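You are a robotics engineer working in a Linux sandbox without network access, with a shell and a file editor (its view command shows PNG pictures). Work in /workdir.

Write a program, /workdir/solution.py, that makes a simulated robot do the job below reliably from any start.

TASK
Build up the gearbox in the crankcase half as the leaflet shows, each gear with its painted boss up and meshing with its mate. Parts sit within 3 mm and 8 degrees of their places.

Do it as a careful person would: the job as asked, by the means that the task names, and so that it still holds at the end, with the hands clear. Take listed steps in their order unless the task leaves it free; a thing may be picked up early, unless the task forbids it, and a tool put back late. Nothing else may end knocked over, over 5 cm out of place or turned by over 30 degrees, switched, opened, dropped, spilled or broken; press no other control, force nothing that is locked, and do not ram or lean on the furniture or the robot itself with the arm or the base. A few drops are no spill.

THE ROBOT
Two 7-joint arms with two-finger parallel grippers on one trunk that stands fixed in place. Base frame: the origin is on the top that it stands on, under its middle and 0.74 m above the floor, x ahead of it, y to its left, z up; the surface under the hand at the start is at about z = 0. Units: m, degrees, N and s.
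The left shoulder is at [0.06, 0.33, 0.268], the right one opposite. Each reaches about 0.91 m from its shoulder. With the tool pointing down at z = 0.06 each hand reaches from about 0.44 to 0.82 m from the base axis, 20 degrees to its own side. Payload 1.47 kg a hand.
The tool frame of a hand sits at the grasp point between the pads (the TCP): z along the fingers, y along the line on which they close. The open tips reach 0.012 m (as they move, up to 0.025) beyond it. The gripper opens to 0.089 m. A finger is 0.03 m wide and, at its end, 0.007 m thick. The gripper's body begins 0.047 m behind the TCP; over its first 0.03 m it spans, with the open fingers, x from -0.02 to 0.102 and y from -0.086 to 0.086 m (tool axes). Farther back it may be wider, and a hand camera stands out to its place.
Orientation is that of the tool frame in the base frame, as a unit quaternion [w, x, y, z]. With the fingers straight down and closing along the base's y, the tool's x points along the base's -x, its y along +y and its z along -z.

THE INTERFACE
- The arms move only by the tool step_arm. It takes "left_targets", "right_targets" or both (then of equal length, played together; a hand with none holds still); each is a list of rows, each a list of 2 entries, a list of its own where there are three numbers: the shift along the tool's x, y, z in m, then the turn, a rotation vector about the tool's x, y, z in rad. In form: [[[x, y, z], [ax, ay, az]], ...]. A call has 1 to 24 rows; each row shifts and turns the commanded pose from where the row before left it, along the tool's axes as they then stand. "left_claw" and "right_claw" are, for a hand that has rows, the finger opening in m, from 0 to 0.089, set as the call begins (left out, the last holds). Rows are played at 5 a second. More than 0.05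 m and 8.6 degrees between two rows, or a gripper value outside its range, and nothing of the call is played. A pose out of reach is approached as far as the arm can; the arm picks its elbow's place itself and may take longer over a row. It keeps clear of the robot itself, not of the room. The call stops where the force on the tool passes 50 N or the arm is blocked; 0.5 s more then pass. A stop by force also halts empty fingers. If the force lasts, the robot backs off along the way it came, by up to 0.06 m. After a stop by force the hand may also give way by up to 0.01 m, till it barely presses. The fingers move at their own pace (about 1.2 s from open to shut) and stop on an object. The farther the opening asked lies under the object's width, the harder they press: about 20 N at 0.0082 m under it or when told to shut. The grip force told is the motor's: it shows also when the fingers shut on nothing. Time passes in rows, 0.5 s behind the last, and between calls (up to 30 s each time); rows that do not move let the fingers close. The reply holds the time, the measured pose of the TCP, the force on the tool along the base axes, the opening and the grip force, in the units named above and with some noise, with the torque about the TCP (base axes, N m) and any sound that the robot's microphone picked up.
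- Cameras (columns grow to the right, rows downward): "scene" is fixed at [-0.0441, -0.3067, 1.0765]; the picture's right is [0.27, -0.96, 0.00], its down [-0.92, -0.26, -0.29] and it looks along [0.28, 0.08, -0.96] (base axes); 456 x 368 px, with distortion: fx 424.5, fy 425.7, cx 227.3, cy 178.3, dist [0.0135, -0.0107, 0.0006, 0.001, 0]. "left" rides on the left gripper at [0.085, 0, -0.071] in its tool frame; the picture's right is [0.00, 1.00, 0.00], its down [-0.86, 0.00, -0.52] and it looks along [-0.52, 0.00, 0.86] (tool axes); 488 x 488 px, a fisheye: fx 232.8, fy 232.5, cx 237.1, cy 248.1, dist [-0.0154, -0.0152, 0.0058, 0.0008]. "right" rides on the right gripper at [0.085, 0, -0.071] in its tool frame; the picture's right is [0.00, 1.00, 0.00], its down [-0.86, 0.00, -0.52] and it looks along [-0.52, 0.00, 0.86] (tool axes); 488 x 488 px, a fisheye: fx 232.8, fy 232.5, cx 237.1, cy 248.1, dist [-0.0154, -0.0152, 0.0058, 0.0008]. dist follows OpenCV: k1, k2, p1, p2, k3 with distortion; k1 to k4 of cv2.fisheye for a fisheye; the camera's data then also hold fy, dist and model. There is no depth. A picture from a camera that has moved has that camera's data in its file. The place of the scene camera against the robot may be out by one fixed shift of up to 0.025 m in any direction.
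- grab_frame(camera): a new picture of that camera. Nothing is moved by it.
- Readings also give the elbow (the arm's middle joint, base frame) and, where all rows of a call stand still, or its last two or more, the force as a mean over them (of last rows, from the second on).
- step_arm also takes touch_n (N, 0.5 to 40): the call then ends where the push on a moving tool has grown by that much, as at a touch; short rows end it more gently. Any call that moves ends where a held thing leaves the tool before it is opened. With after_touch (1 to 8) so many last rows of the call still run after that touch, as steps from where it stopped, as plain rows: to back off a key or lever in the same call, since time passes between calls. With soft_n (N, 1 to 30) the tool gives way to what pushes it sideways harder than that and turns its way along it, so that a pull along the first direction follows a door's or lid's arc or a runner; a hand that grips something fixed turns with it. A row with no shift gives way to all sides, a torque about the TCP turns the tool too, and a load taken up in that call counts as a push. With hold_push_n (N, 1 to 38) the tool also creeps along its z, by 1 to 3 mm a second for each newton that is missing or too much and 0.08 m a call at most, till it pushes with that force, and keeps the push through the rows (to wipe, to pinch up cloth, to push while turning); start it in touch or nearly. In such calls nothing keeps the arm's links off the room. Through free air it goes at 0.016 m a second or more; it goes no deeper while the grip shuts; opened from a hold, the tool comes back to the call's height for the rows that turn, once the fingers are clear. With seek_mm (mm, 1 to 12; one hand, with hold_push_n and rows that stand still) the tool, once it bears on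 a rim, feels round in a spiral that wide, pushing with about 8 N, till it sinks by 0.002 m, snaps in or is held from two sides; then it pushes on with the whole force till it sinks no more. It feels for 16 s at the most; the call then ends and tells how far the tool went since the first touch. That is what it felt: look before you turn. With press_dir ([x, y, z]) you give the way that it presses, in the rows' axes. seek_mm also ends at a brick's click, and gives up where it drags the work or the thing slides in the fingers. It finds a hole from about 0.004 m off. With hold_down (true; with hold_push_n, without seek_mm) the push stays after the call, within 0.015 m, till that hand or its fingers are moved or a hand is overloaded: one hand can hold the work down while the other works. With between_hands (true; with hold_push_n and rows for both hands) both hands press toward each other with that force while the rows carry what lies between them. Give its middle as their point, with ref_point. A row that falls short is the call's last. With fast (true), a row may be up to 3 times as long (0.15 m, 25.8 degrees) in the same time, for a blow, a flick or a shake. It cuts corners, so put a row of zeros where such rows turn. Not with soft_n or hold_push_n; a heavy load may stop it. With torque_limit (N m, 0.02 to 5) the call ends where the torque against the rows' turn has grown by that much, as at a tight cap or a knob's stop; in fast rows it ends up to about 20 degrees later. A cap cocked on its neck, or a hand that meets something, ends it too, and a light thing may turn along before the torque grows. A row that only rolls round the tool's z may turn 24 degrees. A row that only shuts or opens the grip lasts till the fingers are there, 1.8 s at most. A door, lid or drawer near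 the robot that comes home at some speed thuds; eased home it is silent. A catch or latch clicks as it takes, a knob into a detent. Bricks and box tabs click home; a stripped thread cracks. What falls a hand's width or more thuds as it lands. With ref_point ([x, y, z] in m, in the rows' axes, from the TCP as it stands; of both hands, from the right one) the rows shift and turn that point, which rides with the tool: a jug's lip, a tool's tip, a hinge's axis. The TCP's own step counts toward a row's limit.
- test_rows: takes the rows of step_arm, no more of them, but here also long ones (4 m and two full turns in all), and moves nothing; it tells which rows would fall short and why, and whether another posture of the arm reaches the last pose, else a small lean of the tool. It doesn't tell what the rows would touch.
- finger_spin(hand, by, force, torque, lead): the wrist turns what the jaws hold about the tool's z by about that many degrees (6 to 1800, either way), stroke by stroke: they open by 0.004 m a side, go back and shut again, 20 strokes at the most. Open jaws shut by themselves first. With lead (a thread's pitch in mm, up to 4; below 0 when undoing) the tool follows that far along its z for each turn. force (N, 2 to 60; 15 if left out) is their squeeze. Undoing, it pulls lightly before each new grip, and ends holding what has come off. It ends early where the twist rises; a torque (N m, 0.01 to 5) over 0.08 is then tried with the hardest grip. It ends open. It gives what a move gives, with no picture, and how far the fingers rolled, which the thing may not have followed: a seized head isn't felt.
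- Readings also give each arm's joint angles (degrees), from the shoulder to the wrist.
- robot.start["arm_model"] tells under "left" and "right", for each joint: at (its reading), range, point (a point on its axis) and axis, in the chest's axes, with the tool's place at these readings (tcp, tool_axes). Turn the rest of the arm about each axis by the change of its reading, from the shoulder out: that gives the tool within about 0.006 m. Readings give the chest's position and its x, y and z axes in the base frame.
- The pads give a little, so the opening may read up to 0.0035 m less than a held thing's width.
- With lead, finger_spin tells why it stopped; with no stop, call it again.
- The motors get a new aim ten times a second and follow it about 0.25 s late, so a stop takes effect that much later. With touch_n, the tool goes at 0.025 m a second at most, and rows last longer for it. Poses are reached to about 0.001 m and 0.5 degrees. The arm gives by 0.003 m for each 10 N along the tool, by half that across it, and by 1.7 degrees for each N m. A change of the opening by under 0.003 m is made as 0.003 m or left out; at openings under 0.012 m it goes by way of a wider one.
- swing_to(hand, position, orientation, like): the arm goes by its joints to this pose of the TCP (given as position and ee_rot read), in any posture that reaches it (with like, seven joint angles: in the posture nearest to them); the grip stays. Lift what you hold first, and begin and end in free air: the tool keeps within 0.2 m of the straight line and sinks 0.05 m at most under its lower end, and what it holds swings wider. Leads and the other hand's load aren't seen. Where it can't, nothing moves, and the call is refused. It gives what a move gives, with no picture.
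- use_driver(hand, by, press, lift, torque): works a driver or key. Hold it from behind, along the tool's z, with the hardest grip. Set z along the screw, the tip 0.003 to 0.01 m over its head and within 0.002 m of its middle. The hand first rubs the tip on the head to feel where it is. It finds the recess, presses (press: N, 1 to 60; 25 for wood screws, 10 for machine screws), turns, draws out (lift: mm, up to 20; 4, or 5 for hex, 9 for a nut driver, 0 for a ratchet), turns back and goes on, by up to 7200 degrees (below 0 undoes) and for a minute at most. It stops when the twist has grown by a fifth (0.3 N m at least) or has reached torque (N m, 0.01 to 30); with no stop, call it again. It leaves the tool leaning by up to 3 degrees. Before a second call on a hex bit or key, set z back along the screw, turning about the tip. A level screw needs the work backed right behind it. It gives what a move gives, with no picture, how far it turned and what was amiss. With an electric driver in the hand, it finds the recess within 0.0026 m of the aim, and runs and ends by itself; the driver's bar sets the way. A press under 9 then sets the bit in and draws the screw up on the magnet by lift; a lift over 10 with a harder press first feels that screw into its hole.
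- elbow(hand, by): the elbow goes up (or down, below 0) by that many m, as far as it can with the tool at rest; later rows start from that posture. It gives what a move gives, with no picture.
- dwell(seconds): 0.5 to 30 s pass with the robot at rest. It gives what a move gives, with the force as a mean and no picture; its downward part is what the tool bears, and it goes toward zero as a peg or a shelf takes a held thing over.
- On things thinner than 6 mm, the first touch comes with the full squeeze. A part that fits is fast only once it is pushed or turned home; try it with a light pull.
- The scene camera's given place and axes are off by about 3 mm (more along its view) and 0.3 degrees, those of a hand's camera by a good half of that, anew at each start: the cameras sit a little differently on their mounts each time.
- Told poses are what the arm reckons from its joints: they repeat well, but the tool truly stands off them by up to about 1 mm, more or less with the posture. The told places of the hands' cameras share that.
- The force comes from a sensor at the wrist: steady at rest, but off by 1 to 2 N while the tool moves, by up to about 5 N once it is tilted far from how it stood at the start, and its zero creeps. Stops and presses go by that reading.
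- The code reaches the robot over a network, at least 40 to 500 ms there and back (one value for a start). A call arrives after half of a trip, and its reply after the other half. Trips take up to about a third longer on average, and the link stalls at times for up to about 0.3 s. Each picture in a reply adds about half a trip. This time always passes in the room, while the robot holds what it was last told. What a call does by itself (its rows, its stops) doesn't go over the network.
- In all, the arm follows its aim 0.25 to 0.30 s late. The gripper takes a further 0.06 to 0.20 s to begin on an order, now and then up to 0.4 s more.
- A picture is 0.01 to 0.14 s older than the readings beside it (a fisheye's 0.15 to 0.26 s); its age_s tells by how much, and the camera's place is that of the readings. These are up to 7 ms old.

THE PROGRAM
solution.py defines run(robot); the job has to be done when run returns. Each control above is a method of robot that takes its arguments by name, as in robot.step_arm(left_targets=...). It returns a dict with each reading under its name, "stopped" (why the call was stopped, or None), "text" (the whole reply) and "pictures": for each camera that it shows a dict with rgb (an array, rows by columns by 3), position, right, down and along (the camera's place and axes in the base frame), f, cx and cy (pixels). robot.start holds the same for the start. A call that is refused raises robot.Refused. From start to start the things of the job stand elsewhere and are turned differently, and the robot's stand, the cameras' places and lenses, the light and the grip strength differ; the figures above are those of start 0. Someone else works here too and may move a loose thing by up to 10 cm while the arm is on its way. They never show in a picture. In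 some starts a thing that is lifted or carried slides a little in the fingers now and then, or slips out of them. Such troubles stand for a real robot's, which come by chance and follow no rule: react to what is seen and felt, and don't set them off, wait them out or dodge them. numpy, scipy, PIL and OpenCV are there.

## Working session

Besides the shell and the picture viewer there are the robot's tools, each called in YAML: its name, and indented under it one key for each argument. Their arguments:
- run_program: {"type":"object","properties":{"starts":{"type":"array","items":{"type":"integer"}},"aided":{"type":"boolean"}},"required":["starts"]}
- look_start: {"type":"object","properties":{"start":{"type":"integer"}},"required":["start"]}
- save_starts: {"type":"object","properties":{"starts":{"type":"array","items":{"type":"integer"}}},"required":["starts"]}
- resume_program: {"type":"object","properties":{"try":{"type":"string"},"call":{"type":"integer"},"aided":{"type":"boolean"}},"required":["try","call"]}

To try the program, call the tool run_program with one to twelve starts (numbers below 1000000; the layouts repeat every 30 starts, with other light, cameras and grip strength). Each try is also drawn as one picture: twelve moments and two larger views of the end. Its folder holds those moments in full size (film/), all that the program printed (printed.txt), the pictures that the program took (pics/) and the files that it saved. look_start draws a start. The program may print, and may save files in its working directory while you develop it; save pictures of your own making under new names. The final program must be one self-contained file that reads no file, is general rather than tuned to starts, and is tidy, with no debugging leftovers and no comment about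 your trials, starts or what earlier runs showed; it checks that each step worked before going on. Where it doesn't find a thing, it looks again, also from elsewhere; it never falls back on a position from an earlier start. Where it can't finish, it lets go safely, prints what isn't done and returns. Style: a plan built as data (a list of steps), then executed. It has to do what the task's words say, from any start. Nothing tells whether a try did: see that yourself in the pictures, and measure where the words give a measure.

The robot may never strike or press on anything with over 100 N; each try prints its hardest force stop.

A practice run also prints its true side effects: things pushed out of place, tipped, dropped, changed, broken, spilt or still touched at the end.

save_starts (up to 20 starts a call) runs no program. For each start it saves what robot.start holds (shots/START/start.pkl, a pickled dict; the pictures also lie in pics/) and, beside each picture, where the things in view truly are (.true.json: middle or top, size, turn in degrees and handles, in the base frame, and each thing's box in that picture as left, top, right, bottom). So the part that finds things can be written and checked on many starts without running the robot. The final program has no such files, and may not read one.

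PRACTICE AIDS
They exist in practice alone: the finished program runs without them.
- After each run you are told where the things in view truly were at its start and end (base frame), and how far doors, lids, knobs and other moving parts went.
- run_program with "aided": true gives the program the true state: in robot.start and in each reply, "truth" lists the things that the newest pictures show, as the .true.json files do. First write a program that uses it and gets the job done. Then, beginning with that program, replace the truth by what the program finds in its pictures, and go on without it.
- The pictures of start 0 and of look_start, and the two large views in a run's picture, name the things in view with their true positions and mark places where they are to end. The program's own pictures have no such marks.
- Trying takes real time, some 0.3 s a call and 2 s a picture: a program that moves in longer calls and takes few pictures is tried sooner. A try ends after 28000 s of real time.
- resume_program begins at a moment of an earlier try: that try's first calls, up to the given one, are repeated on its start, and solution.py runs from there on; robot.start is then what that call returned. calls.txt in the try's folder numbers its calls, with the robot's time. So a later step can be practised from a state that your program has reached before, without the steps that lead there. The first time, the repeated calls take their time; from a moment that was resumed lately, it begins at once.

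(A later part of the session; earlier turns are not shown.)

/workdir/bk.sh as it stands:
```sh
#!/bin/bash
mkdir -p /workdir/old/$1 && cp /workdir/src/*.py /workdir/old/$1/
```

```bash
cd /workdir && cat src/70_bench.py src/75_choice.py
```

```text
# ---------------------------------------------------------------- the bench: what is known of it, and moving over it

TALLEST_LOOSE = 120
LOOK_HEIGHT = 215
MOST_SLIDE = 25
SEATED = 0.44


class Bench:
    """The room and the parts as far as they are known, and the arms that move among them."""

    def __init__(self, robot):
        self.robot = robot
        self.arms = [Arm(robot, side) for side in ("left", "right")]
        self.arms[1].other, self.arms[0].other = self.arms
        self.parts = [Part(step.shape) for step in PLAN]
        self.body = robot_solids([arm.shoulder for arm in self.arms])
        self.room = self.body
        self.case = None
        self.firsts = {}
        self.doubted = set()

    def solids(self, *but):
        return self.room + [part.solid for part in self.parts if part.pose and part not in but]

    def loose(self, shape=None):
        return [part for part in self.parts if part.pose and not part.seated and shape in (None, part.shape)]

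    def route(self, arm, goal):
        """Poses that lead up, across as low as is safe, and down to a goal, with room for a load to have slid."""
        start, carry, points = arm.tool, arm.carry, hand_points(round(arm.gap + PLAY))
        if carry:
            load = carry.held(carry.part.shape.halo)
            points = np.concatenate([points, load, load - 15 * UP @ start.axes])
        solids = [solid for solid in self.solids(carry and carry.part) if solid not in self.body]
        solids += [hand_solid(arm.other.tool, arm.other.gap)] if arm.other.carry else []
        floor = TALLEST_LOOSE + 12 if norm((goal.at - start.at)[:2]) > 45 else 0
        for top in np.median([start.at[2], goal.at[2], CRUISE]) + np.arange(0, 300, 15):
            ends = at_height(start, top), at_height(goal, top)
            across = [ends[0]] + arm.sweep_on(*ends)
            passed = [pose for a, b in zip(across, across[1:]) for pose in straight(a, b, 20)]
            if (min(pose(points)[:, 2].min() for pose in passed) > floor
                    and gaps_along(solids, points, passed, 14).min() >= 14):
                break
        return straight(start, ends[0]) + across[1:] + straight(ends[1], goal)

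    def make_way(self, arm):
        """Gets an arm ready to move, and the other one out of its way unless it holds something."""
        other = arm.other
        if not other.carry and norm(other.tool.at - other.rest.at) > 30:
            other.play(other.rows(self.route(other, other.rest)))
        if abs(arm.read("joint angles")[2]) > 30 and between(arm.tool.axis, -UP) < 35:
            arm.raise_elbow()

    def can_reach(self, carry):
        self.make_way(carry.arm)
        return carry.arm.can_visit(carry.pick, carry.place)

    def travel(self, arm, goal, opening=None, leeway=5):
        """Brings a hand to rest at a pose in free air, to within a leeway in mm and in degrees."""
        self.make_way(arm)
        for remedy in None, arm.raise_elbow, arm.unwind:
            if remedy:
                remedy()
            route = self.route(arm, goal)
            if arm.carry and not arm.reaches(route):
                continue
            stopped = arm.play(arm.rows(route) + [STILL] * 2, opening)
            if arm.carry:
                arm.carry.check()
            if stopped:
                raise Setback(f"the {arm.side} arm was stopped: {stopped}")
            if max(norm(arm.tool.at - goal.at), norm(turn_of(arm.tool.axes.T @ goal.axes))) < leeway:
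                return
        raise Setback(f"the {arm.side} arm falls short")

    def stand(self, arm, at, side):
        """The nearest pose to an upright one that the arm takes with ease, clear of all things."""
        out = (at - arm.shoulder) * (1, 1, 0)
        at = at + unit(out) * (np.clip(norm(out), 215, 660) - norm(out))
        tool = upright_tool(at, azimuth(out) + np.clip(wrap(side - azimuth(out)), -150, 150))
        while arm.apart(tool) < 140 and norm(tool.at - arm.shoulder) > 300:
            tool = tool.shifted(-10 * unit(out))
        while gaps_along(self.solids(), hand_points(round(arm.gap)), [tool], 22).min() < 22:
            tool = tool.shifted(0.03 * (self.case.at - tool.at) * (1, 1, 0) + 6 * UP)
        return tool

    def view_from(self, arm, at, side):
        self.travel(arm, self.stand(arm, at, side), leeway=70)
        return arm.look()

    def survey(self):
        """Finds the case, calibrates the hands' cameras on it, and finds the parts."""
        views = [arm.view_of(self.robot.start) for arm in self.arms]
        for side in (120, 60, 0):
            self.case, score = spot_case(views)
            self.room = self.body + fixed_solids(self.case)
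            tours = [self.tour(arm) for arm in self.arms if score > 0.5]
            if tours and all(tours):
                break
            views = [self.view_from(arm, vec(300, arm.sign * 60, 330), -arm.sign * side) for arm in self.arms]
        else:
            raise Setback("the crankcase is nowhere to be seen")
        views = sum(tours, [])
        hull = self.hull(views)
        self.room = self.body + fixed_solids(self.case)
        built = [solid for solid in self.room if not solid.plain]
        self.room += [large_thing(self.case, footprint) for footprint in hull.footprints()
                      if gaps_to(built, footprint.mean(0)[None, None] + 5 * UP).min() > 5]
        self.follow(self.locate(hull, views))

    def tour(self, arm):
        """A hand's views of the case and of its side of the bench; none if the case is not where it seemed."""
        views = [self.survey_view(arm, *stand) for stand in SURVEY[arm.side][:4]]
        arm.mount[6:8] = np.mean([view.tool(CAMERA_IN_TOOL) - view.told.at for view in views], 0)[:2]
        case, mount, agreement = fit_case(self.case, views, arm.mount, (2, 0.25), (8, 6, 5, 3, 2, 1.5, 1.5))
        TRACE("tour", arm.side, agreement, case.at)
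        if agreement < 0.5:
            return []
        self.case, arm.mount = case, mount
        arm.white = arm.white * white_of(case, [replace(view, mount=mount) for view in views])
        views = [replace(view, mount=mount, white=arm.white) for view in views]
        views += [self.survey_view(arm, *stand) for stand in SURVEY[arm.side][4:]]
        self.firsts[arm] = [replace(view) for view in views if view.tool.at[2] > 180]
        return views

    def survey_view(self, arm, x, y, z, side):
        return self.view_from(arm, self.case(vec(x, y, z)), side + azimuth(self.case.axes[:, 0]))

    def hull(self, views, area=WORK_AREA, levels=LEVELS):
        corners = self.case(corners_of(*area))
        return Hull(views, corners.min(0), corners.max(0), levels)

    def locate(self, hull, views, caution=0.0):
        over_case = Solid(self.case, vec(-90, -140, 0), vec(105, 135, 200), rim_distance)
        hull.leave_out([solid for solid in self.room if not solid.plain] + [over_case], 3)
        berths = [(shape, self.case * Pose(at, turn(UP, 90))) for shape, at in BERTHS]
        return locate(self.parts, [hull], views, self.room, berths, caution)

    def follow(self, leads):
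        """Looks from all round at a few spots where a part that is still missing may have been seen."""
        spots = []
        for shape, spot in leads:
            if (any(part.shape is shape and not part.pose for part in self.parts) and len(spots) < 4
                    and all(norm(spot - other) > 80 for other in spots)):
                spots.append(spot)
                self.search_round(spot)

    def search_round(self, spot):
        """Looks at a spot from all round for the parts that are sought."""
        arm = min(self.arms, key=lambda arm: abs(norm((spot - arm.shoulder)[:2]) - 400))
        sides = azimuth(spot - arm.shoulder) + vec(-130, -45, 45, 130) + CHANCE.uniform(-15, 15)
        views = [self.view_from(arm, vec(*spot[:2], LOOK_HEIGHT) + 20 * heading(side), side) for side in sides]
        self.review(views, spot)
        x, y, _ = self.case.local(spot)
        self.locate(self.hull(views, (vec(x - 200, y - 200, 0), vec(x + 200, y + 200, TALLEST_LOOSE))), views, 0.2)

    def search_changes(self):
        """Looks for the parts that are sought where the case and the bench no longer look as they did at first."""
        views, changes, sought = [], [], [part for part in self.parts if part.sought]
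        for arm, firsts in self.firsts.items():
            for first in firsts:
                self.travel(arm, first.tool, first.gap, leeway=20)
                views.append(arm.look())
                changes.append(views[-1].against(first, CASE_FLOOR))
        over_case = [view for view in changes if norm((view.tool.at - self.case.at)[:2]) < 80]
        hulls = [self.hull(over_case, CASE_AREA, range(CASE_FLOOR - 12, SHAFT_TOP, 6)),
                 self.hull(changes, levels=range(0, CASE_FLOOR + 1, 6))]
        locate(self.parts, hulls, changes, [solid.as_plain() for solid in self.room], caution=0.2)
        for part in sought:
            if part.pose and (sights := sights_of(part.shape, part.pose, views, self.solids(part))):
                part.score, part.sought = min(part.score, rate(sights, [part.pose])[0]), False

    def search_all(self):
        """Looks all over the bench for the parts that are sought, from other places each time."""
        views = [self.survey_view(arm, *(stand + CHANCE.uniform(-1, 1, 4) * (40, 40, 0, 40) + (0, 0, 20, 0)))
                 for arm in self.arms for stand in SURVEY[arm.side][3:]]
        self.follow(self.locate(self.hull(views), views, 0.2))

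    def review(self, views, spot):
        """Tells whether the loose parts near a spot are where they were; those that are not count as lost."""
        gone = []
        for part in set(self.loose()) - self.doubted:
            if norm((part.middle - spot)[:2]) < 160:
                sights = sights_of(part.shape, part.pose, views, self.solids(part))
                if any(sight.share > 0.6 for sight in sights):
                    _, score = jostle(sights, part.pose, (1.5, 1.5, 1, 1, 1, 1), 3)
                    TRACE("review", part, score)
                    if score < min(0.5, part.score - 0.15):
                        gone.append(part)
        for part in gone:
            part.refute()
        self.doubted.update(gone)
        return not gone

    def case_in(self, view, arm):
        """The case's pose as a view from close by shows it, which takes in the arm's own error there."""
        case, _, agreement = fit_case(self.case, [view], arm.mount, (0.01, 0.001), (2, 1.5, 1.5))
        return case if agreement > 0.1 and norm(case.at - self.case.at) < 3 else self.case

    def look_at_seat(self, step, part):
        """How far over its seat the pictures put a part, and how well they bear that out; in doubt from three sides."""
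        wanted, solids = Part(step.shape, step.home(self.case)), self.solids(part)
        arm = min(self.arms, key=lambda arm: norm(arm.tool.at - wanted.middle))
        above, skin = vec(*wanted.middle[:2], wanted.solid.high[2] + 60), wanted.pose(step.shape.skin[:60])
        sides = lean_and_side(arm.tool.axes)[1] + vec(0, 70, -70, 140, -140)
        stands = [self.stand(arm, above + 25 * heading(side), side) for side in sides]
        stands.sort(key=lambda tool: meets(solids, skin, tool(CAMERA_IN_TOOL) - skin).mean()
                    + between(tool.axes[:, 0], arm.tool.axes[:, 0]) / 500)
        rises, marks, shares = np.arange(-3, MOST_SLIDE), [], []
        for tool in stands[:3]:
            self.travel(arm, tool)
            view = arm.look()
            home = step.home(self.case_in(view, arm))
            sight = Sight(step.shape, home, view, solids)
            poses = [home.shifted(vec(x, y, rise)) for rise in rises for x, y in itertools.product((-0.6, 0, 0.6), repeat=2)]
            marks.append(rate([sight], poses).reshape(len(rises), -1).max(1))
            shares.append(sight.share + 0.01)
            scores = np.average(marks, 0, shares)
            TRACE("seat", view, step, part, rises, marks[-1], sight.share)
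            if scores.max() > SEATED + 0.06 and rises[scores.argmax()] < 4:
                break
        return rises[scores.argmax()], scores.max()

    def free_places(self, part, axes):
        """A few poses on the board, far from all else, in which a part can rest about in an attitude."""
        x0, x1, y0, y1, top = WOODEN_BLOCKS[0]
        spots = self.case(np.stack(np.meshgrid(np.arange(x0 + 50, x1 - 49, 15), np.arange(y0 + 50, y1 - 49, 15),
                                               [top + 4.0]), -1).reshape(-1, 3))
        room = gaps_to([solid for solid in self.solids() if solid.high[2] > top + 1], spots[:, None], 70).min(1)
        merit = room - 0.1 * norm(spots - self.case.at) - 0.05 * norm(spots - part.middle)
        places = []
        for _ in range(3):
            spot = spots[merit.argmax()]
            merit[norm(spots - spot) < 120] = -np.inf
            places.append(rested(part.shape, Pose(spot - axes[:, 2] * (1, 1, 0) * part.shape.height / 2, axes), self.room, top))
        return places


# ---------------------------------------------------------------- choosing the next carry

class Choice:
    """The ways to bring a part nearer to its seat, as things lie now. Each gives the carries under a bound of cost."""

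    def __init__(self, bench, home):
        self.bench, self.home = bench, home
        self.takes = cache(self.takes)

    def best(self, parts):
        """The first carry in reach, by the plainest way."""
        ways = [(way, bound) for bound in (AWKWARD, TOO_AWKWARD) for way in (self.direct, self.aside, self.relayed)]
        for way, bound in ways + [(self.fetched, 1.5 * TOO_AWKWARD), (self.cleared, TOO_AWKWARD)]:
            if carry := self.first_in_reach([carry for part in parts for carry in way(part, bound)]):
                return carry
        return None

    def first_in_reach(self, carries):
        return next(filter(self.bench.can_reach, by_cost(carries)[:12]), None)

    def takes(self, part, *but):
        bench = self.bench
        if pinned(part, [other for other in bench.loose() if other not in (part, *but)]):
            return []
        return takings(part, part.pose, grips_of(part.shape), bench.arms, bench.solids(part, *but))

    def neighbours(self, part):
        return [other for other in self.bench.loose() if other is not part and norm(other.middle - part.middle) < 120]

    def direct(self, part, bound, *but):
        """Straight to the seat."""
        return aimed(self.takes(part, *but), [self.home], self.bench.solids(part, *but), bound)

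    def put_by(self, part, takes, attitudes, bound):
        """To a free place, in the first of some attitudes that will do."""
        for axes in attitudes if takes else ():
            if found := aimed(takes, self.bench.free_places(part, axes), self.bench.solids(part), bound):
                return found
        return []

    def aside(self, part, bound):
        """Upright to a free place, for a better grip; or a neighbour that is in the way goes there."""
        found = self.put_by(part, self.takes(part), [np.eye(3)], bound)
        for other in self.neighbours(part):
            if self.direct(part, bound, other):
                found += self.put_by(other, self.takes(other), [np.eye(3), other.pose.axes], bound)
        return found

    def relayed(self, part, bound):
        """Out to the other hand, which turns it over."""
        found = []
        for arm in self.bench.arms if part.pose.axis[2] < 0.6 and not part.shape.reversible else ():
            takes = [take for take in self.takes(part) if take.arm is arm]
            for give in aimed(takes, HANDOVERS[arm.side], self.bench.solids(part), bound)[:10]:
                if takers := self.takers(give, give.place, give.target, 2):
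                    found.append(replace(give, cost=give.cost + by_cost(takers)[0].cost))
        return found

    def takers(self, give, tool, pose, count=None):
        solids = self.bench.solids(give.part) + [hand_solid(tool, give.grip.opening)]
        return takings(give.part, pose, grips_of(give.part.shape)[:count], [give.arm.other], solids)

    def taken_over(self, give):
        """The other hand's carry for a part that is held out to it: to the seat, or else aside."""
        part, takes = give.part, self.takers(give, give.arm.tool, give.pose)
        return (self.first_in_reach(aimed(takes, [self.home], self.bench.solids(part), TOO_AWKWARD))
                or self.first_in_reach(self.put_by(part, takes, [np.eye(3)], TOO_AWKWARD)))

    def fetched(self, part, bound):
        """Out into the open, by any grip that finds room: set down flat if that allows it, else as the part lies."""
        bench, solids = self.bench, self.bench.solids(part)
        takes = self.takes(part) + takings(part, part.pose, improvised_grips(part, solids), bench.arms, solids)
        height = WOODEN_BLOCKS[0][-1] + 6 - part.shape.lowest(part.pose.axes)
        as_it_lies = [at_height(Pose(place.at, part.pose.axes), height) for place in bench.free_places(part, part.pose.axes)]
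        return self.put_by(part, takes, [np.eye(3), part.pose.axes], bound) or aimed(takes, as_it_lies, solids, bound)

    def cleared(self, part, bound):
        """Any neighbour to a free place."""
        return [carry for other in self.neighbours(part)
                for carry in self.put_by(other, self.takes(other), [np.eye(3), other.pose.axes], bound)]
```

```bash
cd /workdir && cat src/80_job.py; cat x_trace.py; cat tr.sh; cat build.sh
```

```text
# ---------------------------------------------------------------- fitting the parts

ATTEMPTS = 12
TAMPING_GAP = 20


class Fitter:
    """Carries out the plan's steps."""

    def __init__(self, bench):
        self.bench = bench

    def fit(self, step):
        """Fits one part, with fresh attempts after setbacks. Tells whether it sits."""
        self.bench.doubted.clear()
        for _ in range(ATTEMPTS):
            try:
                self.let_go()
                if part := self.recover(step) or self.advance(step):
                    self.confirm(step, part)
                    return True
            except Setback as setback:
                print(f"{step.name}: {setback}")
        return False

    def recover(self, step):
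        """Looks for the parts that are sought, ever more widely. Gives the step's part if that is at its seat."""
        bench, home = self.bench, step.home(self.bench.case)
        lost = [part for part in bench.parts if not part.pose and part.lost_at is not None]
        for part in lost:
            if part.shape is step.shape and norm((part.lost_at - home.at)[:2]) < 40:
                rise, score = bench.look_at_seat(step, part)
                if score > SEATED + 0.06 + 0.01 * rise:
                    part.pose, part.score, part.sought = home.shifted(rise * UP), score, False
                    return part
        if lost or not bench.loose(step.shape):
            bench.search_changes()
        for part in lost:
            if not part.pose:
                bench.search_round(part.lost_at)
            part.lost_at = None
        if not bench.loose(step.shape):
            bench.search_all()
        for part in bench.loose():
            part.sought = False
        return None

    def advance(self, step):
        """Makes one carry toward a step's end. Gives the part if it has been put in its seat."""
        home = step.handed_in(self.bench.case)
        carry = self.choose(step.shape, home)
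        TRACE("carry", carry, carry.target is home)
        try:
            self.pick(carry)
            if carry.target.at[2] > IN_THE_AIR:
                carry = self.hand_over(carry, home)
            if carry.target is not home:
                return self.set_down(carry)
            self.insert(step, carry)
        except Setback as setback:
            carry.part.mishaps[carry.arm, carry.grip] += setback.blame
            raise
        return carry.part

    def choose(self, shape, home):
        """The next carry for one of the parts of a shape."""
        bench = self.bench
        parts = [part for part in bench.loose(shape) if norm((part.middle - home.at)[:2]) < 15] or bench.loose(shape)
        if carry := Choice(bench, home).best(parts):
            return carry
        for part in parts:
            part.lose(part.middle)
        raise Setback("no grip on it is in reach" if parts else "it is nowhere to be seen")

    def hand_over(self, give, home):
        """Holds the part out, and lets the other hand take it. Gives that hand's carry."""
        bench, giver, part = self.bench, give.arm, give.part
        bench.travel(giver, give.placing(give.target))
        views, part.pose = [giver.look()], give.pose
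        for _ in range(3):
            if not self.see_held(give, *views):
                raise Setback("it cannot be made out in the fingers")
            if len(views) > 1 and between(give.pose.axis, part.pose.axis) < 7:
                break
            part.pose = give.pose
            if not (take := Choice(bench, home).taken_over(give)):
                raise Setback("the other hand cannot take it over")
            bench.travel(take.arm, take.pick.shifted(-80 * take.pick.axis), take.grip.opening)
            views.append(take.arm.look())
            give.check()
        TRACE("carry", take, take.target is home)
        pick, part.pose = moved_with(take.pick, part.pose, give.pose, not part.shape.round), give.pose
        self.grip(take, pick)
        self.release(give)
        giver.move(giver.tool.shifted(-70 * giver.tool.axis))
        take.check()
        return take

    def pick(self, carry):
        """Looks at the part from two sides, grips it and lifts it."""
        bench, part, arm, shape, grip = self.bench, carry.part, carry.arm, carry.part.shape, carry.grip
        side = lean_and_side(carry.pick.axes)[1] - 80 * np.sign(arm.twist(carry.pick))
        overview = bench.view_from(arm, vec(*part.middle[:2], max(LOOK_HEIGHT - 40, part.solid.high[2] + 110)), side)
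        if not bench.review([overview], part.middle):
            raise Setback("something is not where it was", 0)
        bench.travel(arm, stood_off(carry.pick, part, grip.width), grip.opening)
        close_up = arm.look()
        pose, score = either_way(shape, carry.source, [overview, close_up], bench.solids(part))
        close_score = rate([Sight(shape, pose, close_up, bench.solids(part))], [pose])[0]
        TRACE("inspect", part, pose, score, close_score)
        if min(score, close_score + 0.1) < min(0.5, part.score - 0.15):
            part.refute()
            raise Setback("it is not where it was", 0.2)
        part.pose, part.score = pose, score
        pick = moved_with(carry.pick, carry.source, pose, not shape.round)
        if norm(pose.at - carry.source.at) > 6 or between(pick.axis, carry.pick.axis) > 7:
            raise Setback("it lies otherwise than it seemed", 0.2)
        self.grip(carry, pick)
        stopped = arm.move(arm.tool.shifted(25 * UP), 5, touch_n=10)
        carry.check()
        if stopped:
            arm.move(pick, 3, touch_n=4)
            self.release(carry)
            raise Setback("it is caught on something")

    def grip(self, carry, pick):
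        """Goes down over the part by feel, and shuts the fingers on it."""
        part, arm, grip = carry.part, carry.arm, carry.grip
        above = stood_off(pick, part, grip.width)
        arm.move(above.shifted(14 * pick.axis))
        arm.move(pick.shifted(grip.sink * pick.axis), 4, touch_n=4)
        if (pick.at - arm.tool.at) @ pick.axis > 2.5:
            arm.move(above, 10)
            raise Setback("the fingers met something")
        arm.set_fingers(grip.width - grip.squeeze)
        TRACE("closed", arm, pick)
        if not arm.pinches(grip.width):
            arm.set_fingers(max(arm.gap + grip.play, grip.opening))
            arm.move(above, 10)
            part.refute()
            raise Setback("the fingers did not close on it")
        carry.grasp(part.pose)

    def see_held(self, carry, *views):
        """Measures how the part lies in the fingers, as it may have slid or swung. Tells whether it is made out."""
        shape, tool = carry.part.shape, carry.arm.tool
        solids = self.bench.solids(carry.part)

        def sights_at(pose):
            return [Sight(shape, pose, view, solids + [hand_solid(tool, carry.arm.gap)] * (view is not views[0])) for view in views]

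        downs = [tool.axes @ unit(-UP @ pose.axes * (1, 0, 1)) for pose in (tool, carry.pick)]
        slips = list(itertools.product(downs, range(-3, MOST_SLIDE), (0, -5, 5, -11, 11, -18, 18, -26, 26, -35, 35, -45, 45)))
        expected, pinch = tool * carry.held, tool(carry.pinch)
        poses = [expected.turned(turn(tool.axes[:, 1], angle), pinch).shifted(slide * down) for down, slide, angle in slips]
        steady = shape.height <= 20 and abs(carry.source.axis[2]) > 0.999 and carry.source.at[2] < IN_THE_AIR
        odds = np.array([0.002 * abs(slide) + (0.025 if steady else 0.01) * np.sqrt(abs(angle)) for _, slide, angle in slips])
        pose = poses[(rate(sights_at(expected), poses) - odds).argmax()]
        sights = sights_at(pose)
        pose, _ = fit_pose(sights, pose, (1, 0.3, 1, 0.5, 0.7 if steady else 2, 0.1), axes=tool.axes)
        score = rate(sights, [pose])[0]
        TRACE("held", views[0], carry, pose, score)
        if score > 0.38:
            carry.held = tool.inverse() * pose
        return score > 0.38

    def see_mouth(self, step, carry, view):
        """The part's pose at home and where it enters its seat, as a view from close by shows them."""
        bench = self.bench
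        home = step.home(bench.case_in(view, carry.arm))
        mouth = at_height(home, step.mouth)
        for shaft in bench.parts:
            if shaft.shape is step.shaft:
                solids = bench.solids(shaft, carry.part) + [Part(step.shape, carry.pose).solid]
                pose, _ = fit_pose([Sight(shaft.shape, shaft.pose, view, solids)], shaft.pose, (1, 1, 0.01, 1, 1, 0.01))
                mouth = Pose(vec(*pose.along(shaft.shape.height)[:2], step.mouth), home.axes)
        TRACE("mouth", home.at - step.home(bench.case).at, mouth.at - at_height(home, step.mouth).at)
        return home, mouth

    def insert(self, step, carry):
        """Brings the part over its seat, aims by sight, lowers it by feel and lets go of it."""
        bench, arm, hover = self.bench, carry.arm, 20 if step.shaft else 30
        for _ in range(4):
            over = carry.placing(at_height(carry.target, step.mouth + hover))
            toward_camera = unit((over(CAMERA_IN_TOOL) - carry.target.at) * (1, 1, 0))
            bench.travel(arm, over.shifted(-30 * toward_camera) if step.shaft else over)
            view = arm.look()
            if not self.see_held(carry, view):
                raise Setback("it cannot be made out in the fingers")
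            place, solids = carry.placing(carry.target), bench.solids(carry.part)
            if between(place.axis, over.axis) > 8 or gaps_along(solids, hand_points(carry.grip.opening), [place]).min() < -1.5:
                if not carry.divert([carry.target], solids):
                    raise Setback("it has shifted too far in the fingers")
                continue
            home, mouth = self.see_mouth(step, carry, view)
            arm.move(at_height(carry.placing(mouth), max(arm.tool.at[2], carry.placing(mouth).at[2] + 14)))
            if self.lower(step, carry, mouth, home):
                carry.part.pose = home
                return self.release(carry)
            arm.move(arm.tool.shifted((step.mouth + hover - carry.pose.at[2]) * UP), 5, touch_n=15)
            carry.check()
        raise Setback("it does not go in")

    def lower(self, step, carry, mouth, home):
        """Lowers the part till it bears; feels for the hole on a rim, and turns a gear till its teeth mesh."""
        arm, depth = carry.arm, step.mouth - step.foot

        def left():
            carry.check()
            return carry.pose.at[2] - step.foot

        if not arm.move(carry.placing(mouth.shifted(6 * UP)), 5, touch_n=4):
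            way = straight(arm.tool, carry.placing(mouth.shifted(-min(6, depth) * UP)), 4)
            way += straight(way[-1], carry.placing(home.shifted(-2 * UP)), 5)
            arm.play(arm.rows(way), touch_n=3)
        TRACE("down", carry, left())
        if left() > depth - 3:
            arm.press(3)
        if left() > depth - min(3, depth / 4):
            arm.press(5, seek_mm=3)
            TRACE("seek", carry, left())
        if 10 < left() < depth - 2:
            arm.move(arm.tool.shifted(-(left() + 2) * UP), 5, touch_n=6)
            TRACE("on", carry, left())
        for sense in (1, -1, -1, 1) if step.shaft and step.shape.teeth else ():
            if 3 < left() < depth - 10:
                arm.press(3, [arm.tool.turned(turn(UP, sense * angle), carry.pose.at) for angle in range(2, 25, 2)])
                TRACE("twist", carry, left())
        if step.tamped:
            return left() < depth + 4
        arm.press(step.push)
        TRACE("push", carry, left())
        if left() > 2:
            self.see_held(carry, arm.look())
        return left() < 0.6 * depth

    def release(self, carry):
        """Opens the fingers and draws them off the part."""
        arm = carry.arm
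        arm.set_fingers(carry.grip.opening)
        arm.carry = None
        arm.move(stood_off(arm.tool, carry.part, carry.grip.width), 10)

    def tamp(self, step):
        """Pushes a part home with the finger tips, after rubbing it round if it stands proud."""
        bench, top = self.bench, step.home(self.bench.case).along(step.shape.height + tip_reach(TAMPING_GAP))
        arm = min(bench.arms, key=lambda arm: norm(arm.tool.at - top))
        home = upright_tool(top, lean_and_side(arm.tool.axes)[1])
        bench.travel(arm, home.shifted(16 * UP), TAMPING_GAP)
        arm.move(home.shifted(-2 * UP), 3, touch_n=3)
        TRACE("tamp", arm.tool.at - top)
        if arm.tool.at[2] > top[2] + 1.5:
            arm.press(4, [arm.tool.shifted(2 * np.sin(np.radians(angle / 4)) * heading(angle)) for angle in range(30, 721, 30)])
        arm.press(step.push)
        TRACE("tamp", arm.tool.at - top)
        arm.move(home.shifted(30 * UP))

    def confirm(self, step, part):
        """Checks by sight that the part sits at home."""
        if step.tamped:
            self.tamp(step)
        rise, score = self.bench.look_at_seat(step, part)
        if score < SEATED + 0.01 * max(rise - 4, 0):
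            part.lose(part.middle)
            raise Setback("it is not to be seen at its seat")
        part.seated = rise < 4
        part.pose, part.score = step.home(self.bench.case).shifted(0 if part.seated else rise * UP), score
        if not part.seated:
            raise Setback(f"it stands {rise} mm proud")

    def set_down(self, carry):
        """Puts the part down at its target, by feel."""
        arm = carry.arm
        self.bench.travel(arm, carry.placing(carry.target.shifted(30 * UP)))
        self.see_held(carry, arm.look())
        arm.move(at_height(carry.placing(carry.target), max(arm.tool.at[2], carry.placing(carry.target).at[2] + 14)))
        if not arm.move(carry.placing(carry.target.shifted(5 * UP)), 5, touch_n=4):
            arm.move(carry.placing(carry.target.shifted(-4 * UP)), 1.5, touch_n=2)
        carry.check()
        carry.part.pose = carry.target
        carry.part.mishaps.clear()
        self.release(carry)

    def let_go(self):
        """Puts aside what a hand still holds after a setback: upright if it can, else as it lay."""
        for carry in [arm.carry for arm in self.bench.arms if arm.carry]:
            carry.check()
            carry.part.pose, solids = carry.pose, self.bench.solids(carry.part)
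            if not any(carry.divert(self.bench.free_places(carry.part, axes), solids) for axes in (np.eye(3), carry.source.axes)):
                carry.target, carry.place = carry.source, carry.pick
            self.set_down(carry)

    def finish(self):
        """Leaves the hands empty and clear of the work."""
        for _ in range(3):
            try:
                self.let_go()
                for arm in self.bench.arms:
                    self.bench.travel(arm, arm.rest)
                return
            except Setback as setback:
                print(setback)


def stood_off(tool, part, opening):
    """The tool drawn back along itself till the finger tips are well clear of a part."""
    return tool.shifted((tool.local(part.pose(part.shape.skin))[:, 2].min() - tip_reach(opening) - 22) * tool.axis)


def run(robot):
    bench = Bench(robot)
    fitter, undone = Fitter(bench), list(PLAN)
    try:
        bench.survey()
        while undone and fitter.fit(undone[0]):
            undone.pop(0)
    except Setback as setback:
        print(setback)
    fitter.finish()
    print("Not done: " + ", ".join(step.name for step in undone) if undone else "The gearbox is built up.")


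# ======== dev tracing
import pickle as _pk, time as _tm, builtins as _bi
np.set_printoptions(precision=2,suppress=True,linewidth=200)
_NAMES={s.shape:s.name.split("'s ")[-1].replace('far ','').replace('near ','') for s in PLAN}
_OUT=[];_EV=[]
def _p(*a):_OUT.append(' '.join(map(str,a)))
def print(*a):_p('>>>',f'[{len(_R.log)}]',*a);_bi.print(f'[{len(_R.log)}]',*a)
class _Log:
    def __init__(s,r):
        s.n=0;s.f=open('log.pkl' if type(r).__name__!='Replay' else '/dev/null','wb');_pk.dump(r.start,s.f)
    def append(s,x):s.n+=1;_pk.dump(x,s.f);s.f.flush()
    def __len__(s):return s.n
class _Rec:
    def __init__(s,r):s.r=r;s.start=r.start;s.Refused=r.Refused;s.log=_Log(r);s.t=0;s.truth=None
    def __getattr__(s,n):
        f=getattr(s.r,n)
        def g(**k):
            try:r=f(**k)
            except s.Refused as e:s.log.append((n,k,str(e)));_p('    REFUSED',n,str(e)[:200]);raise
            s.t=r.get('time_s',s.t)
            if n=='grab_frame':s.truth=r.get('truth')
            s.log.append((n,k,{a:b for a,b in r.items() if a!='truth' or n=='grab_frame'}))
            if r.get('stopped') and 'as much as was asked' not in r['stopped']:_p('    !',len(s.log),r['stopped'][:110])
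            if n=='test_rows' and 'short' in r['text']:_p('    test:',r['text'][:200])
            snd=[l for l in r.get('text','').split('\n') if 'sound' in l or 'heard' in l or 'microphone' in l]
            if snd:_p('    snd',len(s.log),snd[0][:100])
            return r
        return g
def _true(shape,near):
    key=_NAMES[shape].split();c=[t for t in (_R.truth or []) if all(k in t['name'] for k in key)]
    if not c:return ''
    t=min(c,key=lambda t:norm(1000*vec(*t['centre'])-near));return f"true d{(near-1000*vec(*t['centre'])).round(1)} t{t['tilt']}"
_P=lambda p:None if p is None else (p.at.copy(),p.axes.copy())
def _ev(tag,part,**k):
    b=_F.bench
    _EV.append(dict(k=len(_R.log),tag=tag,i=b.parts.index(part),name=_NAMES[part.shape],case=_P(b.case),parts=[(_P(p.pose),p.seated) for p in b.parts],mounts={a.side:(a.mount.copy(),a.white.copy()) for a in b.arms},**k))
def TRACE(tag,*a):
    h=f'  [{len(_R.log)}] {tag}'
    if tag=='carry':
        c=a[0];g=c.grip;_p(f"== {h} t{_R.t:.0f} {_NAMES[c.part.shape]} {'seat' if a[1] else 'ASIDE '+str((c.target.at-_F.bench.case.at).round())+f' t{between(c.target.axis,UP):.0f}'} {c.arm.side} cost {c.cost:.1f} grip w{g.width:.0f},{g.height:.1f},{g.tilt},{g.short:.1f},{g.roll} at {(c.part.middle-_F.bench.case.at).round()} lean {between(c.pick.axis,-UP):.0f} tilt {between(c.source.axis,UP):.0f} twist {c.arm.twist(c.pick):.0f}>{c.arm.twist(c.place):.0f}")
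    elif tag=='offers':pass
    elif tag=='review':
        if a[1]<.5:_p(h,_NAMES[a[0].shape],f'{a[1]:.2f}/{a[0].score:.2f}');_ev(tag,a[0])
    elif tag=='inspect':p,q,sc,cs=a;m=q.along(p.shape.height/2);_p(h,(m-p.middle).round(1),f'tilt {between(q.axis,UP):.1f} score {sc:.2f} {cs:.2f} was {p.score:.2f}',_true(p.shape,m));_ev(tag,p,pose=_P(q))
    elif tag=='closed':_p(h,f"gap {a[0].gap:.1f} force {a[0].read('finger_force')} off {a[1].local(a[0].tool.at).round(1)}")
    elif tag=='held':
        v,c,q,sc=a;sh=c.part.shape;a0=c.held;a1=v.tool.inverse()*q
        _p(h,(a1.along(sh.height/2)-a0.along(sh.height/2)).round(1),f'tilt {between(a0.axis,a1.axis):.1f} sc {sc:.2f}',_true(sh,q.along(sh.height/2)));_ev(tag,c.part,held=_P(a0),pose=_P(q),pick=_P(c.pick),grip={**vars(c.grip),'frame':_P(c.grip.frame)})
    elif tag in('down','seek','on','twist','push'):c=a[0];_p(h,f'left {a[1]:.1f} F',c.arm.read('contact_force'),'xy',(c.pose.at[:2]-c.target.at[:2]).round(1))
    elif tag=='seat':
        v,st,p,r,m,sh=a;k=m.argmax();home=st.home(_F.bench.case)
        _p(h,f'rise {r[k]} sc {m[k]:.2f} at0 {m[:7].max():.2f} share {sh:.2f}',_true(st.shape,home.along(st.shape.height/2)));_ev(tag,p,step=PLAN.index(st))
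    else:_p(h,*[np.round(x,2) if isinstance(x,(float,np.ndarray)) else x for x in a])
_run=run;_Fi=Fitter.__init__
def _init(s,b):
    global _F;_F=s;_Fi(s,b)
Fitter.__init__=_init
_loc=Bench.locate
def _locate(s,h,v,*a):
    was=[p for p in s.parts if not p.pose];r=_loc(s,h,v,*a)
    _p(f'  [{len(_R.log)}] locate','; '.join(f"{_NAMES[p.shape]} {p.score:.2f}"+(f" {p.middle.round()} t{between(p.pose.axis,UP):.0f} {_true(p.shape,p.middle)}" if len(was)<5 else '') if p.pose else 'MISSING '+_NAMES[p.shape] for p in was if len(was)<5 or p.score<.6))
    if was:_ev('locate',was[0],was=[s.parts.index(p) for p in was],views=len(v))
    return r
Bench.locate=_locate
_sa=Bench.search_all
def _search_all(s):
    _search_all.n+=1
    if _search_all.n>1:raise StopIteration
    _sa(s)
Bench.search_all=_search_all
def run(robot):
    global _R;_R=_Rec(robot);t=_tm.process_time()
    _search_all.n=0
    try:_run(_R)
    except StopIteration:print('dev stop')
    finally:
        open('trace.txt','w').write('\n'.join(_OUT)+'\n')
        _pk.dump(_EV,open('events.pkl','wb'))
_sc=Bench.search_changes
def _search_case(s):
    was=[p for p in s.parts if p.sought];k0=len(_R.log)
    if was:_ev('case',was[0],was=[s.parts.index(p) for p in was],k1=k0)
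    _sc(s)
    _p(f'  [{len(_R.log)}] changes','; '.join(f"{_NAMES[p.shape]} {p.score:.2f} {(p.middle-s.case.at).round()} t{between(p.pose.axis,UP):.0f} {_true(p.shape,p.middle)}" if p.pose else 'MISSING '+_NAMES[p.shape]+' '+_true(p.shape,s.case.at) for p in was))
Bench.search_changes=_search_case
#!/bin/bash
# tr.sh run from to
awk -v a=$2 -v b=$3 '{if(match($0,/\[[0-9]+\]/)){k=substr($0,RSTART+1,RLENGTH-2)+0} if(k>=a&&k<=b)print}' /workdir/runs/$1/trace.txt | grep -vE "${4:-\] (mouth|push|tamp)}" | sed 's/  */ /g' | cut -c1-190
#!/bin/bash
cd /workdir
if [ $# -gt 0 ]; then cat src/*.py "$@" > solution.py; else cat src/*.py | grep -v '^ *TRACE(' > solution.py; fi
python -m py_compile solution.py
```

```bash
cd /workdir && ./bk.sh draft7; ls runs | tail -30; cat dv.py; cat rp.py; cat ed.py
```

```text
022_start9
023_start17
023_start5
024_start17
024_start5
025_start0
025_start1
025_start10
025_start11
025_start2
025_start29
025_start3
025_start4
025_start6
025_start7
025_start8
025_start9
026_start7
027_start0
027_start10
027_start11
027_start12
027_start13
027_start14
027_start15
027_start16
027_start18
027_start29
027_start6
027_start7
"dev helpers on top of the production sources"
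import glob,pickle,sys,json,time
import numpy as np
np.set_printoptions(precision=2,suppress=True,linewidth=200)
_src=''.join(open(f).read()+'\n' for f in sorted(glob.glob('/workdir/src/*.py')))
open('/tmp/_all.py','w').write(_src)
LAST={}
def TRACE(tag,*a):LAST[tag]=a
exec(compile(_src,'/tmp/_all.py','exec'))
from cam import sheet
from rp import load_log
import truth as _t
def survey_data(s):
    f=sorted(glob.glob(f'/workdir/runs/01[0-3]_start{s}/survey.pkl'))[-1]
    d=pickle.load(open(f,'rb'));V=[]
    for e in d['log']:
        v=View(e['pic'],Pose(*e['tool']),e['gap'],np.zeros(9),np.ones(3));v.side=e['side'];v.tag=e['tag'];v.truth=e['truth'];V.append(v)
    return V,d['case']
def topview(v,x0,x1,y0,y1,z,px):
    X,Y=np.meshgrid(np.arange(x1,x0,-px),np.arange(y1,y0,-px),indexing='ij')
    uv=v.project(np.stack([X,Y,0*X+z],-1)).astype(np.float32)
    return np.clip(cv2.remap(getattr(v,'rgb',v.smooth),uv[...,0],uv[...,1],cv2.INTER_CUBIC),0,255).astype(np.uint8)
_cal=pickle.load(open('/workdir/cal.pkl','rb'))
def _mounted(v,m,w=1):
    o=replace(v,mount=np.array(m),white=v.white*w)
    for k in('side','tag','truth','k'):
        if hasattr(v,k):setattr(o,k,getattr(v,k))
    return o
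View.mounted=_mounted
View.rgb=property(lambda v:np.float32(v.picture['rgb'])[...,:3]/np.float32(v.white))
def survey(s):
    V,c=survey_data(s);out=[v.mounted(_cal[s][v.side][2]) for v in V]
    wb={side:white_of(Pose(c.astype(float)),[v for v in out if v.side==side and v.tag<3]) for side in('left','right')}
    return [v.mounted(v.mount,wb[v.side]) for v in out],Pose(c.astype(float))
def truths(V):
    T={}
    for v in V:
        tt=v.truth['things'] if isinstance(v.truth,dict) else v.truth
        for t in tt: T[t['name'],tuple(t['centre'])]=t
    return list(T.values())
def crop(v,at,half,size=240,up=None):
    "virtual pinhole view toward a point"
    d=unit(at-v.pose.at);r=unit(np.cross(d,UP if up is None else up));dn=np.cross(d,r)
    a=np.linspace(-half,half,size);P=at+a[None,:,None]*r+a[:,None,None]*dn
    uv=v.project(P).astype(np.float32)
    im=np.clip(cv2.remap(getattr(v,'rgb',v.smooth),uv[...,0],uv[...,1],cv2.INTER_CUBIC),0,255).astype(np.uint8)
    def to(Q):
        q=Q-v.pose.at;q=v.pose.at+q*(norm(at-v.pose.at)/(q@d))[:,None]-at
        return np.stack([q@r,q@dn],1)/half*(size-1)/2+(size-1)/2
    return im,to
def dots(im,uv,col=(255,0,0)):
    for p in uv:
        if abs(p).max()<5000: cv2.circle(im,(int(p[0]*16),int(p[1]*16)),10,col,-1,cv2.LINE_AA,4)
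    return im
def runsnaps(run):
    out=[]
    for f in sorted(glob.glob(f'/workdir/runs/{run}/snap*.pkl')):
        d=pickle.load(open(f,'rb'));out.append((f.split('/')[-1],d))
    return out
def old_views(run,mounts={'left':[2.01,-.21,.08,.251,-.041,-.156],'right':[-1.54,-.06,-.26,-.013,.203,-.066]}):
    out=[]
    for n,d in runsnaps(run):
        side=n.split('_')[2];st=d['state'];w,x,y,z=st[side+'_ee_rot']
        v=View(d['pic'],Pose(1000*np.array(st[side+'_position']),Rotation.from_quat([x,y,z,w]).as_matrix()),1000*st[side+'_finger_gap'])
        v=v.mounted(np.concatenate([mounts[side],(v.tool(CAMERA_IN_TOOL)-v.told.at)*[1,1,0]]));v.truth=d['truth'];v.side=side;out.append(v)
    return out
SH={'shaft bearing':BEARING,'main shaft':MAIN_SHAFT,'lay shaft':LAY_SHAFT,'thrust washer':WASHER,'shift drum':DRUM,'kick start spindle':SPINDLE,'oil strainer':STRAINER}
SH.update({s.name.replace(' ',' marked ',1):s.shape for s in PLAN if 'gear' in s.name})
def runlog_old(run):
    out=[]
    for e in pickle.load(open(f'/workdir/runs/{run}/log.pkl','rb')):
        v=View(e['pic'],Pose(*e['tool']),e['gap']).mounted(e['mount']);v.tag=e['tag'];v.side=e['side'];v.truth=e.get('truth');out.append(v)
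    return out
def true_pose(t):
    c=1000*np.array(t['centre'])
    return Pose(vec(c[0],c[1],1000*t['foot_top_z'][0]),turn(UP,t['yaw']))
def sideview(v,pose,h,half=20,px=.25):
    a=pose.axis;s=unit(np.cross(a,v.pose.at-pose.along(h/2)))
    Z,S=np.meshgrid(np.arange(-8,h+8,px),np.arange(-half,half,px));P=pose.at+Z[...,None]*a+S[...,None]*s
    uv=v.project(P).astype(np.float32);im=np.clip(cv2.remap(getattr(v,'rgb',v.smooth),uv[...,0],uv[...,1],cv2.INTER_CUBIC)*1.4,0,255).astype(np.uint8)
    for z in range(0,int(h)+6,5):
        c=int((z+8)/px);cv2.line(im,(c,0),(c,6),(0,255,0))
        if z%10==0:cv2.putText(im,str(z),(c-6,18),0,.35,(0,255,0))
    for r in range(-15,16,5):cv2.line(im,(0,int((r+half)/px)),(6,int((r+half)/px)),(0,255,0))
    return im
def overlay(s,p,half,size=370,gain=1.4):
    im,to=crop(s.view,p.along(s.shape.height/2),half,size);im=np.clip(im*gain,0,255).astype(np.uint8);f=s.facing(p)
    dots(im,to(f(s.edges.points)),(0,255,0))
    mk=(s.view.tints(s.view.cells(s.view.project(f(s.spots))))*TINT_SUPPORT[s.tints]).sum(-1)
    for q,m,t,w in zip(to(f(s.spots)),mk,s.tints,s.shares):
        if m<.5 and w:cv2.circle(im,tuple(q.astype(int).tolist()),3,(255,0,255) if t==5 else (255,0,0) if t==0 else (255,255,0),1)
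    cv2.putText(im,'%.2f %.2f'%(s.rate(p.at[None],p.axes[None])[0],s.share),(5,size-8),0,.6,(255,255,255));return im
NM={}
for _s in PLAN:NM[_s.shape]=_s.name.split("'s ")[-1].replace('far ','').replace('near ','')
BYNAME={n:s for s,n in NM.items()}
def ev_view(d):
    w,x,y,z=d['rot'];v=View(d['pic'],Pose(1000*np.array(d['pos']),Rotation.from_quat([x,y,z,w]).as_matrix()),1000*d['gap'],d['mount'],d['white'])
    v.truth=d['truth'];v.side=d['side'];return v
def evs(*runs):return [e for r in runs for e in pickle.load(open(f'/workdir/runs/{r}/events.pkl','rb'))]
def ev_true(e,near):
    key=e['name'].split();c=[t for t in (e['views'][-1]['truth'] or []) if all(k in t['name'] for k in key)]
    return min(c,key=lambda t:norm(1000*vec(*t['centre'])-near)) if c else None
_LOGS={}
def runlog(run):
    if run not in _LOGS:_LOGS[run]=load_log(f'/workdir/runs/{run}/log.pkl')
    return _LOGS[run]
def run_views(run,a=0,upto=10**9,mounts=None):
    "the views of a run between two call numbers, with the final mounts"
    start,log=runlog(run);E=evs(run);M=mounts or E[-1]['mounts'];out=[];st=start
    for k,(n,kw,r) in enumerate(log[:upto]):
        if n=='grab_frame':
            if k+1<a:continue
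            s=kw['camera']
            v=ev_view(dict(pic=r['pictures'][s],truth=r.get('truth'),pos=st[s+'_position'],rot=st[s+'_ee_rot'],gap=st[s+'_finger_gap'],mount=M[s][0],white=M[s][1],side=s));v.k=k+1;out.append(v)
        elif 'left_position' in r:st=r
    return out
class FakeRobot:
    class Refused(Exception):pass
    def __init__(s,start):s.start=start
    def test_rows(s,**k):return {}
def ev_bench(run,e,large=False):
    b=Bench(FakeRobot(runlog(run)[0]));b.case=Pose(*e['case']);b.room=b.body+fixed_solids(b.case);b.make_way=lambda a:None
    b.parts=[Part(s.shape,p and Pose(*p),.7,seated=z) for s,(p,z) in zip(PLAN,e['parts'])]
    for a in b.arms:a.mount,a.white=e['mounts'][a.side]
    if large:
        k=[x for x in evs(run) if x['tag']=='locate'][0]['k'];H=b.hull(run_views(run,0,k));built=[x for x in b.room if not x.plain]
        b.room+=[large_thing(b.case,f) for f in H.footprints() if gaps_to(built,f.mean(0)[None,None]+5*UP).min()>5]
    return b
def calls(run,a,b):
    start,log=runlog(run)
    for k in range(a,b+1):
        n,kw,r=log[k-1];s=next((x for x in('left','right') if x+'_targets' in kw),None)
        if isinstance(r,str):print(k,n,'REFUSED',r[:200])
        elif n!='step_arm':print(k,n,r.get('text','')[:260] if n=='test_rows' else '')
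        else:
            rows=np.array(kw[s+'_targets']);w,x,y,z=r[s+'_ee_rot'];ax=Rotation.from_quat([x,y,z,w]).as_matrix();l,sd=lean_and_side(ax)
            print(k,s[0],len(rows),f"t{r['time_s']:.0f}",(1000*vec(*r[s+'_position'])).round(1),f'lean {norm(l):.0f} side {sd:.0f}','F',vec(*r[s+'_contact_force']),'M',vec(*r[s+'_moment']),f"gap {1000*r[s+'_finger_gap']:.1f}",'J',vec(*r[s+'_joint angles']).round().astype(int),{a:b for a,b in kw.items() if 'targets' not in a and 'dir' not in a} or '',(r['stopped'] or '')[:60],*[l[:200] for l in r["text"].split("\n") if "joints allow" not in l and not l.startswith(("left_","right_","time_s","chest","stopped"))])
import pickle,sys,os,runpy
def load_log(p):
    f=open(p,'rb');first=pickle.load(f)
    if isinstance(first,tuple):return first[:2]
    log=[]
    try:
        while True:log.append(pickle.load(f))
    except (EOFError,pickle.UnpicklingError):return first,log
class Replay:
    class Refused(Exception):pass
    def __init__(s,run):s.f=open('log.pkl','rb');s.start=pickle.load(s.f);s.k=0
    def __getattr__(s,n):
        def g(**k):
            m,kw,r=pickle.load(s.f);s.k+=1
            if m!=n:raise SystemExit(f'diverged at {s.k}: {n} vs {m}')
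            if isinstance(r,str):raise s.Refused(r)
            return r
        return g
if __name__=='__main__':
    os.chdir('/workdir/runs/'+sys.argv[1]);runpy.run_path('/workdir/solution.py')['run'](Replay(sys.argv[1]))
def sub(f,a,b,n=1):
    s=open('/workdir/src/'+f).read();assert s.count(a)>=1,(f,a);assert n==0 or s.count(a)==n,(f,a,s.count(a));open('/workdir/src/'+f,'w').write(s.replace(a,b))
def span(f,a,b,new):
    s=open('/workdir/src/'+f).read();i=s.index(a);j=s.index(b,i+1) if b else len(s);open('/workdir/src/'+f,'w').write(s[:i]+new+s[j:])
```

```bash
cd /workdir && for s in 12 16; do echo "#### $s"; grep -nE "washer" runs/027_start$s/trace.txt | sed 's/  */ /g' | cut -c1-200; done
```

```text
#### 12
107:== [361] carry t846 thrust washer seat left cost 3.0 grip w27,-5.5,0,15.0,0 at [-70. 253. 21.] lean 0 tilt 0 twist -62>-33
115:== [382] carry t890 thrust washer seat right cost 10.6 grip w27,0.9,0,3.0,0 at [-70. 192. 21.] lean 0 tilt 0 twist -81>7
117:>>> [387] lay shaft's thrust washer: it is not where it was
118: [425] changes thrust washer 0.46 [-24. -17. 49.] t90 true d[-24.7 -17. -78.6] t0
119:>>> [425] lay shaft's thrust washer: no grip on it is in reach
#### 16
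112:== [348] carry t704 thrust washer seat left cost 2.3 grip w27,-5.5,0,15.0,0 at [-71. 193. 21.] lean 0 tilt 0 twist -41>-34
120:== [370] carry t742 thrust washer seat right cost 11.4 grip w27,0.9,0,3.0,180 at [-71. 253. 21.] lean 0 tilt 0 twist 97>-71
123:>>> [381] lay shaft's thrust washer: the fingers did not close on it
124: [419] changes thrust washer 0.49 [-25. -19. 49.] t90 true d[-23.9 -19.3 -78.6] t0
125:>>> [419] lay shaft's thrust washer: no grip on it is in reach
```

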